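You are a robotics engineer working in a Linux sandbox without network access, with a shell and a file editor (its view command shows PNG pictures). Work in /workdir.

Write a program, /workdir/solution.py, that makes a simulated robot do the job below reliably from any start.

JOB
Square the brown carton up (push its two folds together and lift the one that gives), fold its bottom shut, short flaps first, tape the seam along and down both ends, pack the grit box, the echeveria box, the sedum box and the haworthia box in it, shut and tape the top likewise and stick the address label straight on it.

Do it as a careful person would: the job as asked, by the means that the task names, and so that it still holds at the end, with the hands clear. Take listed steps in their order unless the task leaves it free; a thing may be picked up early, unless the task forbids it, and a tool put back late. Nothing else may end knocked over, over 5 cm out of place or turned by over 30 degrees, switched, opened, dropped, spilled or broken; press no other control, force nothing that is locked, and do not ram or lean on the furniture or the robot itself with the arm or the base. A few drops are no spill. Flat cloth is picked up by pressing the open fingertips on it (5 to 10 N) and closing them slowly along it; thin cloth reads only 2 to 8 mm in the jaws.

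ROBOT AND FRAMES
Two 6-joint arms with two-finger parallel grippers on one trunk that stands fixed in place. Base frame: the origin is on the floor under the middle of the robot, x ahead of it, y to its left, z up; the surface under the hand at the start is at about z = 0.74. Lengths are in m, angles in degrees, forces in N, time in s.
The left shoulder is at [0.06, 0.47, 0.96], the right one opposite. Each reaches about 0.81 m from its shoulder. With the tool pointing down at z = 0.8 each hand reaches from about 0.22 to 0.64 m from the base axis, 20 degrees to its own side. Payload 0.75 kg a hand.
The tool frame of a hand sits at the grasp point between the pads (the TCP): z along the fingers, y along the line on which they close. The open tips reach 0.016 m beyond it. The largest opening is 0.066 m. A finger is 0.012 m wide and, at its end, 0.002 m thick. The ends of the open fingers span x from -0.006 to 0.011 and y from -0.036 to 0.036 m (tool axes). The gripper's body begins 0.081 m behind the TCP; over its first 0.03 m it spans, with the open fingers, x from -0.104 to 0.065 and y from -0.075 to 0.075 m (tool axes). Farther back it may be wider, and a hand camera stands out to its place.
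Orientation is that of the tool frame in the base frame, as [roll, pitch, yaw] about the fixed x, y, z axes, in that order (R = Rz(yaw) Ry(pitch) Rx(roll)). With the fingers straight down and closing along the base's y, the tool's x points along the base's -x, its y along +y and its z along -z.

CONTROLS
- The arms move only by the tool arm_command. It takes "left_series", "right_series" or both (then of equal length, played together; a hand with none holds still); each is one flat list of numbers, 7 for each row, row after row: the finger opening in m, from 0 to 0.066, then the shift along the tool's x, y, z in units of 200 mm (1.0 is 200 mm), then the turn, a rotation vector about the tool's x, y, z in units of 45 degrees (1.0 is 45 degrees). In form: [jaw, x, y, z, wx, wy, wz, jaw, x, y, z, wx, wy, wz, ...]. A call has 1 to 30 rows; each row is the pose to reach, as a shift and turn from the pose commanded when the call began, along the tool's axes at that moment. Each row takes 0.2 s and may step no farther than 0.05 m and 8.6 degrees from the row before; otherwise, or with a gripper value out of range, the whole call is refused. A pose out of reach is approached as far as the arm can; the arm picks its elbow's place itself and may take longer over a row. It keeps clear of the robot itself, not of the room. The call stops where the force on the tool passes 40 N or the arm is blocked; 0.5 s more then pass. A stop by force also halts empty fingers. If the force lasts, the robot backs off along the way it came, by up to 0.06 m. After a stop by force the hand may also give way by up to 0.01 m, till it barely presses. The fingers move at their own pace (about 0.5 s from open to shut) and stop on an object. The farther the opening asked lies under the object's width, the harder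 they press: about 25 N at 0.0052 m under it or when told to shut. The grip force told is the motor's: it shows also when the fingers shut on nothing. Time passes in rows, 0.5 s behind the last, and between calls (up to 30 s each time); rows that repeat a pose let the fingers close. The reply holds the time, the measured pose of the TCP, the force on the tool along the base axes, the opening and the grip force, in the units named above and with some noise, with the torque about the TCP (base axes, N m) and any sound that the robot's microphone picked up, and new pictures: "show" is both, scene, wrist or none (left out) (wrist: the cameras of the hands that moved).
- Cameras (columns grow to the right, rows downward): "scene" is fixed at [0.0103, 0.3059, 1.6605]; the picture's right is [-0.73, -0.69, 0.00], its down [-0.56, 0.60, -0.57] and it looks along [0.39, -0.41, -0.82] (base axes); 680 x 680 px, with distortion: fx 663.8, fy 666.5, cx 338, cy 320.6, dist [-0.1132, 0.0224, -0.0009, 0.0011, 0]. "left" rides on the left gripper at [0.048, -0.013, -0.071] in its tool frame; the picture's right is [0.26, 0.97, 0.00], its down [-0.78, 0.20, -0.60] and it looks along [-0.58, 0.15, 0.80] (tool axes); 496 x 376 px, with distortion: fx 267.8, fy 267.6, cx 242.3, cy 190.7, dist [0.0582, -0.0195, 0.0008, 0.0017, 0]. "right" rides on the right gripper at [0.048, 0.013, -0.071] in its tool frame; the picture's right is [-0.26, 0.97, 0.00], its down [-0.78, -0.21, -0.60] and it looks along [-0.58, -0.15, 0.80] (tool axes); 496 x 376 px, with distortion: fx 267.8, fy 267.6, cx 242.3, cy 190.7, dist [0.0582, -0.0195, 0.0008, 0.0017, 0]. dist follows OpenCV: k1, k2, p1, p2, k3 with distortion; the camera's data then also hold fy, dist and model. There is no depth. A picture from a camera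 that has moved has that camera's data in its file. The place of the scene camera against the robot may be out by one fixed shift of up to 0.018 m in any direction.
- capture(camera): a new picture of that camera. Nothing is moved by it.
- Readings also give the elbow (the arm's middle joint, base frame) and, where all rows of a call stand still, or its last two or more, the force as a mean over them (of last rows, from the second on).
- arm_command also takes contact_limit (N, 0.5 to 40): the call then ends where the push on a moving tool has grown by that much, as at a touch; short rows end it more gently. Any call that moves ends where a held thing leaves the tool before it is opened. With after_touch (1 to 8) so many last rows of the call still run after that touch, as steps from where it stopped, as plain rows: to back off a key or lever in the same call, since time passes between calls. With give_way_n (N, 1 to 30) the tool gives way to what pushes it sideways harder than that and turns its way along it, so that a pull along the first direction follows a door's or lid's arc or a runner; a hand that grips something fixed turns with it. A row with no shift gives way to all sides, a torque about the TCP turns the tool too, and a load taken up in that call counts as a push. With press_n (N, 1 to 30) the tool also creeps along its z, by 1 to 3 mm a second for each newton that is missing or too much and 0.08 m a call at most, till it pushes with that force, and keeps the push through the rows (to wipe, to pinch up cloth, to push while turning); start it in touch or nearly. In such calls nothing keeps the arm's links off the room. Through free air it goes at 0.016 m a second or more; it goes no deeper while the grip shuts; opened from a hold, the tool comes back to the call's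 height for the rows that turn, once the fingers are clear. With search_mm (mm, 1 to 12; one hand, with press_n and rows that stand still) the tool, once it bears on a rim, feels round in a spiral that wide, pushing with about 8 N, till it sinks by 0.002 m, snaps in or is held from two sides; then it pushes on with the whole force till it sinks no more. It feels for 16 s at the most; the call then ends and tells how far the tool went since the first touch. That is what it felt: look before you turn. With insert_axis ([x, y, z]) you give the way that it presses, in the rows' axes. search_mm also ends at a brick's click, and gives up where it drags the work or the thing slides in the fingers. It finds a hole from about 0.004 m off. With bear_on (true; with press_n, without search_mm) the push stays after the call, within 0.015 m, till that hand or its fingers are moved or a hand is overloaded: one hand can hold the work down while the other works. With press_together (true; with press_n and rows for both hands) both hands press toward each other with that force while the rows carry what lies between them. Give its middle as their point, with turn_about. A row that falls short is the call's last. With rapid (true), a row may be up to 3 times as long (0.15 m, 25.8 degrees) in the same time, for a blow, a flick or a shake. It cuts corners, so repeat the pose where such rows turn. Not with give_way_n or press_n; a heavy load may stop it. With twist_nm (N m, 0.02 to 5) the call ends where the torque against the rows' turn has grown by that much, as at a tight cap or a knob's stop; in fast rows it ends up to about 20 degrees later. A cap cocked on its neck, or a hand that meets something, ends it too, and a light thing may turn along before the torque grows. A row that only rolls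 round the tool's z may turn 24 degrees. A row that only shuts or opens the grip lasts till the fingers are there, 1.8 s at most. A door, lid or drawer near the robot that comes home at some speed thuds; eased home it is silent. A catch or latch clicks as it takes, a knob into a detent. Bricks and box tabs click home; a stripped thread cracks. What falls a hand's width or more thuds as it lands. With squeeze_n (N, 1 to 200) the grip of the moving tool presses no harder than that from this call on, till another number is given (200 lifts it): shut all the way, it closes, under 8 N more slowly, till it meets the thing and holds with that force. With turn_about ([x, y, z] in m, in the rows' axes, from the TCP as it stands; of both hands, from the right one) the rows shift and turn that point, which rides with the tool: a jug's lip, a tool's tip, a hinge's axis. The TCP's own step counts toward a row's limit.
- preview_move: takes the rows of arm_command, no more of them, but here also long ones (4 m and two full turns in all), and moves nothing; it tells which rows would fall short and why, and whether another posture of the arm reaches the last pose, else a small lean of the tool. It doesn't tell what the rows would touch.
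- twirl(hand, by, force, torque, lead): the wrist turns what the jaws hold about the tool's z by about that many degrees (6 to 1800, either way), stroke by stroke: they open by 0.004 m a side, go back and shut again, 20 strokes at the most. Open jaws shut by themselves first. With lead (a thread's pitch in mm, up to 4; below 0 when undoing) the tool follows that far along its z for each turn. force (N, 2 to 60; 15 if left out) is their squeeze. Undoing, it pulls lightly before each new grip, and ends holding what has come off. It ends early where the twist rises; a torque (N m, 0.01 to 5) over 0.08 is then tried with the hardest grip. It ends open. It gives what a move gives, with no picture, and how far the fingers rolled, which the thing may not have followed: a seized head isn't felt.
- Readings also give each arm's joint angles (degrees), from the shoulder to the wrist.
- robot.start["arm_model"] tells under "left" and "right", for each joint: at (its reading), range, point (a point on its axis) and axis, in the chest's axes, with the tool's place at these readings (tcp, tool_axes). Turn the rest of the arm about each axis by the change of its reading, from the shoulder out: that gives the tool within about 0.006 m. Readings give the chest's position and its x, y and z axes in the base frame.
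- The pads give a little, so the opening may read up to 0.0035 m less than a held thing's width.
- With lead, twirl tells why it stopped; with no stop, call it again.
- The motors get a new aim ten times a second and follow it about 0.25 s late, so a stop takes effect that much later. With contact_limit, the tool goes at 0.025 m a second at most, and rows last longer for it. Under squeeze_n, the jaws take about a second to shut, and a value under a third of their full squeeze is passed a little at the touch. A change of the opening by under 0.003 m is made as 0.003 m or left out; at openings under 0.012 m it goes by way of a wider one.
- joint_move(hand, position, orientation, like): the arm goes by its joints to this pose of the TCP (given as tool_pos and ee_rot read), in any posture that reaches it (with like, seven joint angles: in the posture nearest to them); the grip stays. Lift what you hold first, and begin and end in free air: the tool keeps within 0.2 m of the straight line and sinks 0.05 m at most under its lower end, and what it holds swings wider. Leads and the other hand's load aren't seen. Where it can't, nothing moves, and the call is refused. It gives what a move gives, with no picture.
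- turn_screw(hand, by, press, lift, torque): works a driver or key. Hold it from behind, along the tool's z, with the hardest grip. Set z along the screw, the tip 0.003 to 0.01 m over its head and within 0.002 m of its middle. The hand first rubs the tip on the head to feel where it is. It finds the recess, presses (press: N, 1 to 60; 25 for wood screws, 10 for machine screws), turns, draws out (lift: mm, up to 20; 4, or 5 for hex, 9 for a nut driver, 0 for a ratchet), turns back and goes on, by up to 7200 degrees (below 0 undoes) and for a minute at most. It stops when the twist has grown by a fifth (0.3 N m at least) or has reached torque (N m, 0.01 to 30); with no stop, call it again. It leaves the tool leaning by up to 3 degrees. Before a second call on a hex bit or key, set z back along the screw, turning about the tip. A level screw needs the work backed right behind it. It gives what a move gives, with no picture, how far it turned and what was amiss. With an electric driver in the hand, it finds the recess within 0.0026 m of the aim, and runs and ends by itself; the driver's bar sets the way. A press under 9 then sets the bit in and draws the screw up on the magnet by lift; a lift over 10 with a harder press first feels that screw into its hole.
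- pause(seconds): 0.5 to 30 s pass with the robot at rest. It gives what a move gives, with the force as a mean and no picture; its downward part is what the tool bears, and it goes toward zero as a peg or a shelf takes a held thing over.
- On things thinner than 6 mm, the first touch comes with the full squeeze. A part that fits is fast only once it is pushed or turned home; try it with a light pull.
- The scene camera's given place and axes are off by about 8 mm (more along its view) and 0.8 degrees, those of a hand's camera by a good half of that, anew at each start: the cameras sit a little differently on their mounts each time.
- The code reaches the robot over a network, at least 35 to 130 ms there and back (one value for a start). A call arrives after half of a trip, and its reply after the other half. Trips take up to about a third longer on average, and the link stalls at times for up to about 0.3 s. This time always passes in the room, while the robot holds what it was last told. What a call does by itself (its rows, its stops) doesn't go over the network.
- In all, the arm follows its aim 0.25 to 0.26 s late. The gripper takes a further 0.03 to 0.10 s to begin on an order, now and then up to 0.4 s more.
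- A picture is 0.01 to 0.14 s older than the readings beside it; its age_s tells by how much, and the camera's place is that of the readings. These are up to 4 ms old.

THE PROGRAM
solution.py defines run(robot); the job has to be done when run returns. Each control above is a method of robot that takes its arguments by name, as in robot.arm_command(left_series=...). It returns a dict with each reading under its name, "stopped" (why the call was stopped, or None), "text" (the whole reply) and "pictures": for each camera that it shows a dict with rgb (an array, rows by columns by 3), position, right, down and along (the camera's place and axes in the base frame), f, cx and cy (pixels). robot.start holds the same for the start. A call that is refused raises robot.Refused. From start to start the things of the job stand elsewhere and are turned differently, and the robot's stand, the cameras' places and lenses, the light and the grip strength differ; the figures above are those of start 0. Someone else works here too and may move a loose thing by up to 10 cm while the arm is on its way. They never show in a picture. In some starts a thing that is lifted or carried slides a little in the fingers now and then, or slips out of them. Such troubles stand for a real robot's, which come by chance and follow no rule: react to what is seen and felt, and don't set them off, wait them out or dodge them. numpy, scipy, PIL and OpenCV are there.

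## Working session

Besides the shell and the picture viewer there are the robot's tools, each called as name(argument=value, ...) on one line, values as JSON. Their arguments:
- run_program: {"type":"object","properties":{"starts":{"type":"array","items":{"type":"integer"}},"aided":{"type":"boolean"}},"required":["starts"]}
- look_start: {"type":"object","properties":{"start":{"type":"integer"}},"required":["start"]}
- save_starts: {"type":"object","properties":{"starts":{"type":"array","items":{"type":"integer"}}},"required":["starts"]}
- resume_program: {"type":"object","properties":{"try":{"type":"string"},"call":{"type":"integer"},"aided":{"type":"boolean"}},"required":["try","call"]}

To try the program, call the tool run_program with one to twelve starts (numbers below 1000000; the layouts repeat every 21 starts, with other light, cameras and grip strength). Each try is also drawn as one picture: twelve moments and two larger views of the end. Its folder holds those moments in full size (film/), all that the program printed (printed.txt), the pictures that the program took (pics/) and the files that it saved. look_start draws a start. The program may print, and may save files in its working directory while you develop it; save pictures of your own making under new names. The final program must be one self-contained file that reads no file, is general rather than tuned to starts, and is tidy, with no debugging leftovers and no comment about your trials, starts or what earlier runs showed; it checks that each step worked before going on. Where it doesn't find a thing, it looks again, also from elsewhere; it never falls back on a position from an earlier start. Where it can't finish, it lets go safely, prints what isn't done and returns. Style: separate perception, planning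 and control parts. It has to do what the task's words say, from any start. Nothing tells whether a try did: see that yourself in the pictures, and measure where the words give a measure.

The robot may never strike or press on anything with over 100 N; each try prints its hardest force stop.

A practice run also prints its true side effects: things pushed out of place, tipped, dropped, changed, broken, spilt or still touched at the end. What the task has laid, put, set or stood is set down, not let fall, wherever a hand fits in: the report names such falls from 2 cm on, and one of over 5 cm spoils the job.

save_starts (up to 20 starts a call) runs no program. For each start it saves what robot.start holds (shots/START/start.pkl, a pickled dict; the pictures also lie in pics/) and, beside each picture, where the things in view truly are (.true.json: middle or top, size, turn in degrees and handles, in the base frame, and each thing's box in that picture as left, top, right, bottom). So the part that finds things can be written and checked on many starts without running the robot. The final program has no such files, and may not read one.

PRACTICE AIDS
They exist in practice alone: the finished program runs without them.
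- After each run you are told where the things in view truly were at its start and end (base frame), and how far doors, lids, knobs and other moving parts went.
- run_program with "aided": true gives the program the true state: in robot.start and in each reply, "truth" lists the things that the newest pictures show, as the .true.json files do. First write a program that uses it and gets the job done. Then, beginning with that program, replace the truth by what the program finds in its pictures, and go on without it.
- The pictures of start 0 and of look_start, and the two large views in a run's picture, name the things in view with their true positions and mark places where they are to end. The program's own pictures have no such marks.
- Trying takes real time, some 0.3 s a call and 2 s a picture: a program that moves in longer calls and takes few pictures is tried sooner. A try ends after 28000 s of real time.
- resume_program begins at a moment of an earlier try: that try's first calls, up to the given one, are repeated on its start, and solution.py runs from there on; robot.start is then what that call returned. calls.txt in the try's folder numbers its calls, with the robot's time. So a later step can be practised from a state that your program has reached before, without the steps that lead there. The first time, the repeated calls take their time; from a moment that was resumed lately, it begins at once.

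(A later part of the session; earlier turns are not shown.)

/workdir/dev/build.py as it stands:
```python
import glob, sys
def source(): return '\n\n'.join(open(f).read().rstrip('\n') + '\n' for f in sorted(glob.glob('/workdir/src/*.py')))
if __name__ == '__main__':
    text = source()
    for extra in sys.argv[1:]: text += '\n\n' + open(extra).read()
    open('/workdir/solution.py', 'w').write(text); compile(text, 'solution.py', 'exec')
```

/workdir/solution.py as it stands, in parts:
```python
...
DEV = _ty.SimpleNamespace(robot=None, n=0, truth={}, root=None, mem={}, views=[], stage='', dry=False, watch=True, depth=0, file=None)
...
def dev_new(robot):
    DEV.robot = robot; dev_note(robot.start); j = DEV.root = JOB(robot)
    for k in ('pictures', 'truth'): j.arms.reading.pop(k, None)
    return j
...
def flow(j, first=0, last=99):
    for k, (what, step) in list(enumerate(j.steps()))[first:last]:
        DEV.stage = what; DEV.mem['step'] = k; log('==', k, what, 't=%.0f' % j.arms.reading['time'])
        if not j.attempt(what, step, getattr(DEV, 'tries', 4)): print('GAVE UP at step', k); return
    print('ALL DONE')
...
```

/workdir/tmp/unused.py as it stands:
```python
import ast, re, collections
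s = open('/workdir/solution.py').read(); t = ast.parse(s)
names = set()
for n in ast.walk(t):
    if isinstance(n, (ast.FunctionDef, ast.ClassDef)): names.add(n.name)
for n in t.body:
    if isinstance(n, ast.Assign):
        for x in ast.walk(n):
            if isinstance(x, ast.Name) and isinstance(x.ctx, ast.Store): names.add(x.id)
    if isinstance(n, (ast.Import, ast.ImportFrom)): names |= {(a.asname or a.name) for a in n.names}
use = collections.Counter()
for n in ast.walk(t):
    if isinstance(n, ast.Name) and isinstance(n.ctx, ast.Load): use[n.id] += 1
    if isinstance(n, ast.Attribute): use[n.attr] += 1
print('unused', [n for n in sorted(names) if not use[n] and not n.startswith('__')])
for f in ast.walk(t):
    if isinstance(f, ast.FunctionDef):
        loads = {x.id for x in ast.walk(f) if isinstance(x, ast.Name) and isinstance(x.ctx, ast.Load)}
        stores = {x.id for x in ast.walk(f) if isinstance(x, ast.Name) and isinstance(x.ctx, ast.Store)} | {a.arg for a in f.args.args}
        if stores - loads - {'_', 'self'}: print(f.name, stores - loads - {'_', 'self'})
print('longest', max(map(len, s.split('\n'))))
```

View /workdir/runs/079_start46/film.png

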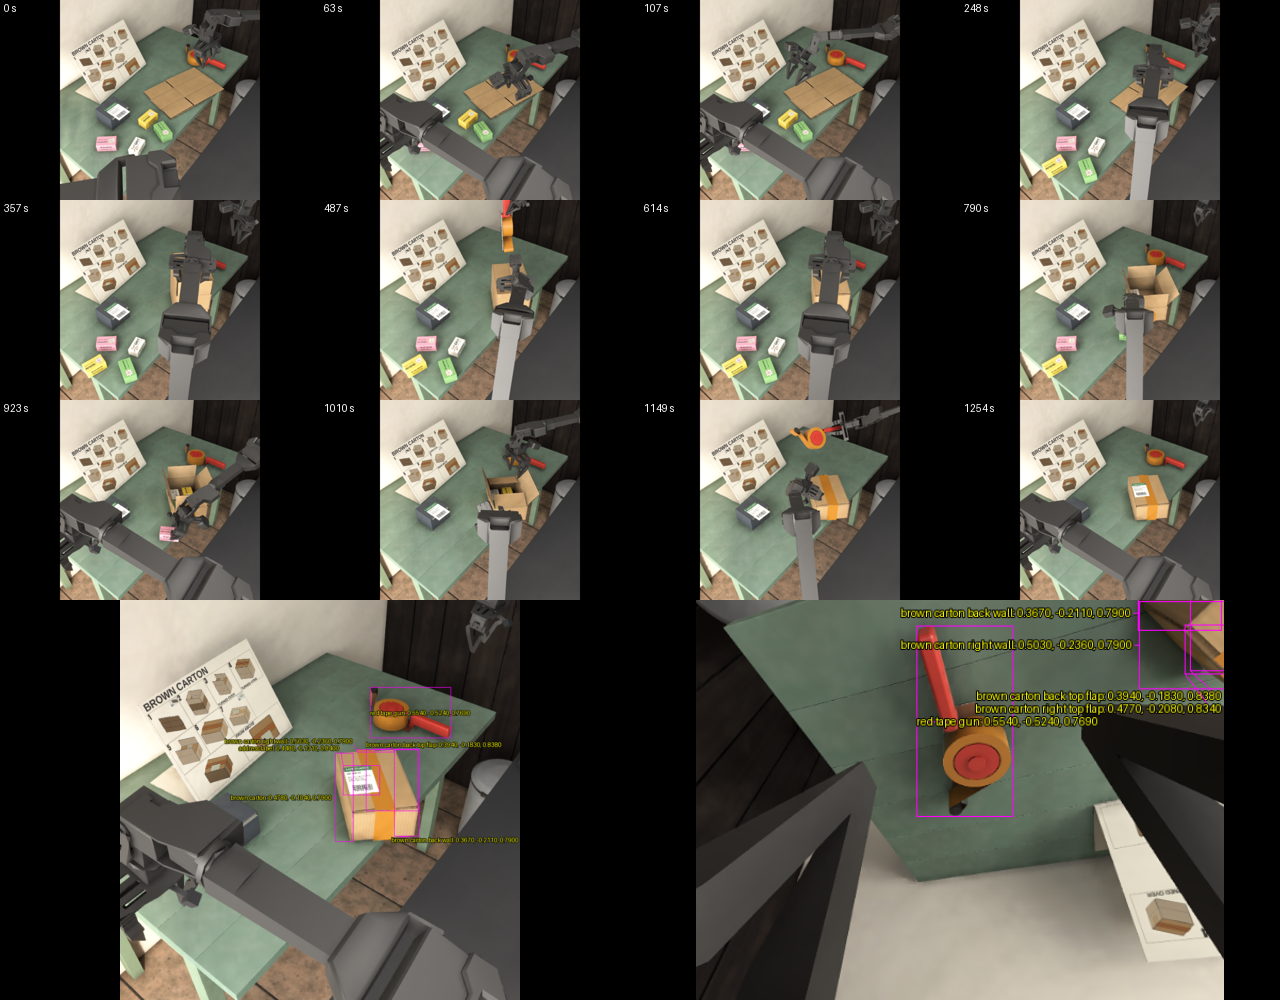

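```bash
cd /workdir && sed -n 333,437p src/5_job.py
```

```text
            check(is_near(self.carton.pose, planned, 0.008, 4), "the carton has moved")
            self.arrive(ways)

    def place_flat(self):
        """Clear the table's middle and draw the flat carton there."""
        effort = 0.02
        for _ in range(12):
            flat = self.things["flat"]
            place = squaring_place(flat, gun_blocks(self.things["gun"]) + [feeder_of(self.things["label"])],
                                   [self.things[name] for name in self.boxes()], effort)
            if place is None:
                break
            if self.put_one_aside(squaring_lane(lower_wall(place)) + slide_track(flat, place) + WORK_AREA):
                continue
            if place is flat:
                return
            ways = sliding_ways(flat, place, Room(self.blocks("flat")))
            if self.approach("flat", **ways):
                for part, speed in ((slice(2), 0.1), (slice(2, 6), 0.03), (slice(6, 7), 0.1)):
                    self.arms.move(**{hand: way[part] for hand, way in ways.items()}, speed=speed, spin=12)
                self.things["flat"], effort = place, 2 * effort
                self.search("flat")
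        raise Failure("there is no room to square the carton")

    def open_flat(self, jaw, force):
        """Push the folds together and lift the right one, if it gives."""
        arms = self.arms
        self.place_flat()
        base = lower_wall(self.things["flat"])
        legs = pushing_legs(base, jaw)
        whole = legs + [lifting_leg(base, jaw, (20, 55, 90)), dict(right=overbending_ways(base)[0])]
        if not self.approach("flat", **{hand: goals_of(whole, hand) for hand in HANDS}):
            return
        arms.perform(legs)
        tips = [(arms.pose(hand).tip - base.centre) @ base.R for hand in HANDS]
        base = self.base = replace(base, centre=base.at((tips[0][0] + tips[1][0] - WIDTH) / 2, 0, 0))
        span = norm(tips[1] - tips[0])
        if span > FLAT[0] - 0.008:
            arms.move(**lifting_leg(base, jaw, (5, 6, 6.5, 7, 12, 20, 28), force))
        if 0.006 < span - norm(arms.pose("right").tip - arms.pose("left").tip) < 0.035:
            del self.things["flat"]
            self.raise_fold(base, 34)
        else:
            arms.move(left=fold_stop(base, 0, jaw), right=fold_pusher(base, 0.27, 0.012, 0), speed=0.03)
            arms.move(right=[fold_pusher(base, 0.285, z, 0) for z in (0.012, 0.09)], speed=0.06)
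            arms.move(left=leaving_stop(arms.goal("left"), base), speed=0.08)
            self.search("flat")

    def raise_fold(self, base, start):
        """Begins with the hands at the folds and the carton open to the angle `start`."""
        arms, (bend, off) = self.arms, overbending_ways(base)
        self.scene.carton = Carton("lying", pose_of(base))
        angles = [start] + [angle for angle in (40, 48, 55, 60, 70, 78, 84, 90, 93) if angle > start]
        arms.move(**lifting_leg(base, arms.goal("left").jaw, angles))
        arms.move(left=leaving_stop(arms.goal("left"), base), speed=0.05)
        self.park("left")
        arms.move(right=bend, speed=0.03)
        arms.pause(12)
        arms.move(right=off, speed=0.04)
        arms.end_trail("right")
        self.see_carton()

    def reopen(self):
        """Raise the fold of a carton that has sagged back."""
        seen = standing_at(self.carton.pose, np.zeros(3))
        seen = replace(seen, centre=seen.at(WIDTH / 2 * sin(self.carton.skew), 0, 0))
        back = np.clip((self.base.centre - seen.centre) @ seen.R[:, 0], 0, 0.12)
        base, start = replace(seen, centre=seen.at(back, 0, 0)), min(84 + self.carton.skew, 75)
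        self.clear(squaring_lane(seen))
        legs = catching_legs(seen, base, start)
        whole = legs + [lifting_leg(base, 0.0037, (start, 90)), dict(right=overbending_ways(base)[0])]
        self.begin(**{hand: goals_of(whole, hand) for hand in HANDS})
        self.arms.perform(legs)
        self.raise_fold(base, start)

    def square(self):
        for jaw, force in ((0.0037, 15), (0.003, 20), (0.0045, 20), (0.0037, 22)):
            if self.carton is None:
                self.open_flat(jaw, force)
        check(self.carton, "the flat carton does not open")
        if self.carton.skew < -7:
            self.reopen()
        check(abs(self.carton.skew) < 10, "the carton is not square")

    def stand(self):
        if self.carton.stance != "lying":
            return
        self.clear(WORK_AREA)
        arms, lying = self.arms, self.carton
        enter, carry, leave = standing_ways(self.rim, WORK_PLACE)
        self.begin(right=enter + carry + leave)
        arms.move(right=enter[1:], speed=0.08)
        check(arms.grip("right", 0.0) > 0.001, "the fingers have missed the carton's wall")
        arms.move(right=carry[:-1], speed=0.08, spin=25)
        arms.move(right=carry[-1], speed=0.03)
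        self.scene.carton = Carton("bottom up", pose_of(WORK_PLACE), lying.skew)
        self.let_go("right", *leave, jaw=0.03)
        self.see_carton(lying)
        check(self.carton.stance != "lying", "the carton does not stand")

    def centre_carton(self):
        """Slide the standing carton back to the work place, if it has left that."""
        place = pose_of(WORK_PLACE)
        if is_near(self.carton.pose, place, 0.022, 8):
            return
```

```bash
cd /workdir && cat src/2d_finding.py
```

```text
# ----------------------------------------------------------------------------
# Perception: finding the things
#
# Each finder returns the thing and its sureness, which is over 1 where it truly shows.
# ----------------------------------------------------------------------------

def find_table(views):
    """The table, by its near, left and right edges."""
    def edge(steps, points):
        shown = seen_mean(view.sample(likeness(view, "table"), points) for view in views)
        return steps[np.argmax(np.cumsum(np.percentile(shown, 70, axis=1) - 0.35))]

    xs, ys = np.arange(0.4, 0.15, -0.005), np.arange(0.2, 0.9, 0.005)
    near = edge(xs, grid_points(xs, np.linspace(-0.6, 0.3, 60), [TABLE]).reshape(len(xs), -1, 3))
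    left, right = (side * edge(ys, grid_points(side * ys, np.linspace(0.36, 0.66, 30), [TABLE])
                               [:, [1, 0, 2]].reshape(len(ys), -1, 3)) for side in (1, -1))
    return Block(vec(near + 0.35, (left + right) / 2, TABLE - 0.5), np.eye(3),
                 vec(0.7, left - right, 1))


def fit_top(views, size, poses, weights=1.0):
    """The pose near one of these at which a block's top face shows best, and its contrast."""
    pose = poses[np.argmax(edge_contrast(views, size, poses, 0.005) * weights)]
    for reach in (0.003, 0.0015):
        pose = climb(lambda pose: edge_contrast(views, size, pose, reach)[0], pose,
                     (reach, reach, 1000 * reach), 2)
    return pose, edge_contrast(views, size, pose, 0.003, 0.2)[0]


def find_box(views, poses, colour, size):
    """Glare may bleach a box, so white counts a little for every colour."""
    inside = Block(size[2] * 0.55 * UP, np.eye(3), size * vec(0.75, 0.6, 0.6)).lattice(0.03)
    body = Block(size[2] / 2 * UP, np.eye(3), size - 0.006).lattice(0.03)

    def fit(poses, shares):
        near = facing(views, standing_at(poses[0], size).centre)
        solid = 1 - colour_share(near, "table", poses, body)
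        pose, contrast = fit_top(near, size, poses, (shares + 0.5) * solid ** 2)
        shown = {c: colour_share(near, c, pose, body)[0] for c in BOX_COLOURS.values()}
        rival = max(shown[c] for c in shown if c not in (colour, "white"))
        lead = (0.14 if colour == "white" else shown[colour]) - rival
        return standing_at(pose, size), contrast / 0.39 * np.clip(1 + 4 * lead, 0.3, 1.15), lead

    shares = colour_share(views, colour, poses, inside) + colour_share(views, "white", poses, inside) / 4
    return max((fit(*peak) for peak in peaks(poses, shares, 4)),
               key=lambda found: min(found[1], 1.3) + found[2])[:2]


def find_label(views, poses, height):
    """The white label at this height; on its dark feeder, its y points away from its free end."""
    white = grid_points((-0.027, 0.027), (-0.044, -0.01, 0.025), [height])
    dark = grid_points((-0.048, 0.048), (0, 0.035, 0.07), [height])
    shares = colour_share(views, "white", poses, white) - sum(
        colour_share(views, colour, poses, dark) for colour in ("white", "table"))
    poses, shares = leading(poses, shares, 1500)
    views = facing(views, vec(*poses[0][:2], TABLE + height))
    pose, contrast = fit_top(views, vec(*LABEL[:2], height), poses, np.maximum(shares, 0) + 0.1)
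    return Block(vec(*pose[:2], TABLE + height), rz(pose[2]), LABEL), contrast / 0.38


class CardCover:
    """How well a set of blocks covers the card, bare, taped or bleached, that some views show.
    Pixels count most where only the bare table could be behind the card."""

    def __init__(self, views, table, others):
        self.views, self.weights, self.evidence = views, [], []
        top = table.corners()[table.corners()[:, 2] > table.centre[2]]
        for view in views:
            bare = silhouette(view, [top]) > silhouette(view, [block.corners() for block in others])
            card = np.maximum(likeness(view, "card"), 0.55 * np.maximum(
                likeness(view, "orange"), likeness(view, "bleached")))
            self.weights.append(np.float32(np.where(bare, 1, 0.35) * view.free))
            self.evidence.append(self.weights[-1] * np.nan_to_num(
                1.3 * card - 0.7 * likeness(view, "table") - np.where(bare, 0.3, 0.45)).astype(np.float32))

    def masks(self, blocks):
        solids = [block.corners() for block in blocks]
        return [silhouette(view, solids) for view in self.views]

    def score(self, blocks):
        return sum(map(total, self.evidence, self.masks(blocks)))

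    def sureness(self, blocks):
        return self.score(blocks) / (0.45 * sum(map(total, self.weights, self.masks(blocks))) + 1000)


def find_flat(views, poses, cover_of):
    inside = grid_points(np.linspace(-0.17, 0.17, 5), np.linspace(-0.11, 0.11, 4), [FLAT[2]])
    starts = leading(poses, colour_share(views, "card", poses, inside), 20)[0]
    cover = cover_of(facing(views, vec(*starts[0][:2], TABLE)))
    x, y, yaw = best_of(lambda pose: cover.score([standing_at(pose, FLAT)]), starts, (0.008, 0.008, 3))
    flat = standing_at((x, y, wrap(yaw + 80, 180) - 80), FLAT)
    return flat, cover.sureness([flat])


def find_carton(cover, carton, rigid=False):
    """The opened carton, within a hand's width of where it is thought to be.
    Its flaps are taken to stand as they are thought to, unless the views speak against it."""
    def shaped(values):
        return replace(carton, pose=values[:3], skew=values[3],
                       flaps=tuple(np.clip(values[4:], carton.least, 90)))

    def score(values):
        return cover.score(shaped(values).plates()) - 6 * np.abs(values[4:] - carton.flaps).sum()

    views, shape = cover.views, np.r_[carton.skew, carton.flaps]
    centred = replace(carton, pose=np.zeros(3)).plates()
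    inside = np.vstack([plate.lattice(0.12) for plate in centred]) * vec(0.9, 0.9, 1) - TABLE * UP
    poses = poses_round(carton.pose, 0.12, 0.015, carton.pose[2] + np.arange(-30, 31, 10))
    poses = [carton.pose, *leading(poses, colour_share(views, "card", poses, inside), 20)[0]]
    values = np.r_[best_of(lambda pose: score(np.r_[pose, shape]), poses, (0.006, 0.006, 3)), shape]
    if not rigid:
        for k in range(4, 8):
            values = max((np.r_[values[:k], angle, values[k + 1:]]
                          for angle in (values[k], *range(-60, 91, 15))), key=score)
        values = climb(score, values, (0.006, 0.006, 3, 4, 8, 8, 8, 8))
    return shaped(values), cover.sureness(shaped(values).plates())


def tape_share(views, rim, end=0, depths=(0.024, 0.032, 0.04, 0.046)):
    """The share of the seam, or of these depths on an end wall, where some view shows
    both edges of the tape. None if too little of it shows."""
    across = np.linspace(-0.04, 0.04, 21)
    spots = (grid_points([end * (LENGTH + CARD) / 2], across, -vec(*depths)) if end else
             grid_points(np.linspace(-0.095, 0.095, 12), across, [CARD]))
    spots = rim.centre + spots[np.argsort(spots[:, 1], kind="stable")].reshape(21, -1, 3) @ rim.R.T
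    edges = np.full(spots.shape[1], math.nan)
    for view in views:
        if unit(view.p - spots[10, 0]) @ rim.way(end, 0, not end) > 0.2:
            colours = view.sample(view.colours, spots)
            steps = np.sqrt((colours[2:] - colours[:-2]) ** 2 @ vec(1, 1, 0.6))
            edges = np.fmax(edges, np.fmin(steps[:7].max(0), steps[-7:].max(0)))
    shown = edges[np.isfinite(edges)]
    return float(np.mean(shown > 0.075)) if 2 * len(shown) >= len(edges) else None


def box_share(view, name, rim):
    """How much of a box's top shows in its colour inside the carton, whose card warms the light."""
    top = grid_points(np.linspace(-0.03, 0.03, 7), np.linspace(-0.016, 0.016, 5),
                      [CARD + BOX_SIZES[name][2]])
    poses = [(*rim.at(x, y, 0)[:2], rim.yaw + turn) for x, y, turn
             in grid_points(np.linspace(-0.06, 0.06, 9), np.linspace(-0.045, 0.045, 7), (0, 90))]
    shown = np.maximum(*(likeness(lit, BOX_COLOURS[name]) for lit in (view, view.tinted((0.06, -0.01)))))
    return np.nan_to_num(view.sample(shown, placed(poses, top))).mean(-1).max()


def fit_gun(views, model, starts, steps, glare=False):
    """The gun of the model whose red and orange parts best cover such pixels.
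    With `glare`, a yellow that is too bright for the camera counts as orange."""
    def orange(view):
        burnt = (view.rgb[..., 0] > 245) & (view.colours[..., 1] + view.cast[1] < -0.12)
        return np.maximum(likeness(view, "orange"), burnt & glare)

    evidence = [[np.nan_to_num(image - 0.4) for image in (likeness(view, "red"), orange(view))]
                for view in views]

    def masks(gun, view):
        hub, handle, *tape = (gun.centre + part @ gun.R.T
                              for part in (GUN_HUB, GUN_HANDLE, GUN_ROLL, *GUN_TAPE))
        red = silhouette(view, [handle, hub] if (view.p - hub[0]) @ gun.R[:, 2] > 0 else [handle])
        return red, cv2.subtract(silhouette(view, tape), red)

    def score(values):
        return sum(sum(map(total, images, masks(model(values), view)))
                   for images, view in zip(evidence, views))

    values = best_of(score, starts, steps)
    area = sum(np.count_nonzero(sum(masks(model(values), view)) & view.free) for view in views)
    return model(values), score(values) / (0.25 * area + 200)


def find_gun(views, poses):
    red = np.vstack([grid_points(np.linspace(-0.145, -0.045, 5), [-0.017], [0.04]),
                     vec(0.037, 0.009, 0.053) + 0.026 * RING[::6]])
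    start = poses[np.argmax(colour_share(views, "red", poses, red))]
    return fit_gun(facing(views, vec(*start[:2], TABLE + GUN[2]), 4),
                   lambda pose: standing_at(pose, GUN), [start], (0.006, 0.006, 4))


def find_held_gun(views, tool, held):
    """The gun in the tool's axes; between flat fingers it can only shift, and droop.
    Since it is known to be there, a third of the usual likeness will do."""
    def model(values):
        R = held.R @ ry(values[3])
        shift = np.clip(values[:3], (-0.04, -0.005, -0.05), (0.04, 0.005, 0.05))
        centre = held.at(*shift) + (held.R - R) @ vec(0.07, 0, 0)
        return Block(tool.p + tool.R @ centre, tool.R @ R, GUN)

    starts = [vec(0, 0, -0.116 * sin(droop), droop) for droop in range(-15, 16, 5)]
    gun, sureness = fit_gun(views, model, starts, (0.004, 0.003, 0.004, 3), glare=True)
    return Block((gun.centre - tool.p) @ tool.R, tool.R.T @ gun.R, GUN), 3 * sureness


class Scene:
    """What is known of the table and of the things on it."""
    GRIDS = {"flat": (0.015, 180, 7.5), "gun": (0.012, 360, 7.5), "label": (0.008, 360, 10)}

    def __init__(self):
        self.table = None
        self.things = {}
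        self.carton = None

    def blocks(self, *without):
        blocks = [block for name, block in self.things.items() if name not in without]
        if "label" in self.things and "feeder" not in without:
            blocks.append(feeder_of(self.things["label"]))
        if self.carton and "carton" not in without:
            blocks += self.carton.plates()
        return blocks

    def cover(self, views):
        return CardCover(views, self.table, BACKDROP + self.blocks("flat", "carton"))

    def search(self, name, views, poses):
        if name == "flat":
            return find_flat(views, poses, self.cover)
        if name == "gun":
            return find_gun(views, poses)
        if name == "label":
            return find_label(views, poses, FEEDER[2])
        size = self.things[name].size if name in self.things else BOX_SIZES[name]
        return find_box(views, poses, BOX_COLOURS[name], size)

    def locate(self, name, views, reach=None):
        """Search the free table for a thing, or only so far round its last place."""
        step, period, turn = self.GRIDS.get(name, (0.008, 180, 15))
        centre = self.things[name].centre if reach else vec(0.5, -0.15)
        places = poses_round(centre, reach or 0.68, step, [TABLE - 0.1])
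        places = places[(self.table.distance(places) < 0) & (places[:, 0] < 0.72)]
        for block in self.blocks(name, "feeder" if name == "label" else name):
            places = places[block.distance(places * vec(1, 1, 0) + block.centre[2] * UP) > 0.012]
        yaws = np.arange(0, period, turn)
        poses = np.c_[np.repeat(places[:, :2], len(yaws), 0), np.tile(yaws, len(places))]
        return self.search(name, views, poses) if len(poses) else (None, 0)

    def find(self, name, views, reach=None):
        block, sureness = self.locate(name, views, reach)
        if sureness > 1:
            self.things[name] = block
        return sureness > 1

    def refit(self, name, views):
        """The thing close to its known place, and its sureness."""
        known = self.things[name]
        return self.search(name, views, poses_round(known.centre, 0.012, 0.004,
                                                    known.yaw + np.arange(-12, 13, 6)))

    def uncluttered(self, views):
        """The views without the carton, which may hide other things."""
        solids = [plate.corners() for plate in self.carton.plates()] if self.carton else []
        return [view.without(silhouette(view, solids) > 0) for view in views]

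    def update(self, views):
        """Follow small shifts; returns the names of the things that seem to have gone farther."""
        views, gone = self.uncluttered(views), []
        for name, known in self.things.items():
            shown = sum(np.isfinite(view.sample(view.colours, known.corners())[:, 0]) for view in views)
            if shown.min() > 0 and name != "flat":
                block, sureness = self.refit(name, views)
                if sureness < 1.1:
                    block, sureness = self.locate(name, views, 0.13)
                    if sureness > 1 and norm(block.centre - known.centre) > 0.012:
                        gone.append(name)
                elif not is_near(pose_of(block), pose_of(known), 0.005, 5):
                    self.things[name] = block
        return gone
```

```bash
cd /workdir && cat > tmp/e.py <<'E'
def trial(robot):
    DEV.tries = 4
    flow(dev_new(robot))
E
time ./go 19 4; python3 dev/build.py; python3 tmp/unused.py; tail -8 solution.py; wc solution.py
```

```text
   MOCK: arms 24 mm apart after call 446
812 ALL DONE
812 end at call 812 real 20 s
dry run ok, calls up to 812
unused ['run']
longest 109


def run(robot):
    job = Job(robot)
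    steps = job.steps()
    while steps and job.attempt(*steps[0]):
        del steps[0]
    print("Not done: " + "; ".join(what for what, _ in steps) + "." if steps else "The job is done.")
  2803  15030 129240 solution.py
real	0m21.317s
user	0m20.505s
sys	0m0.553s
```

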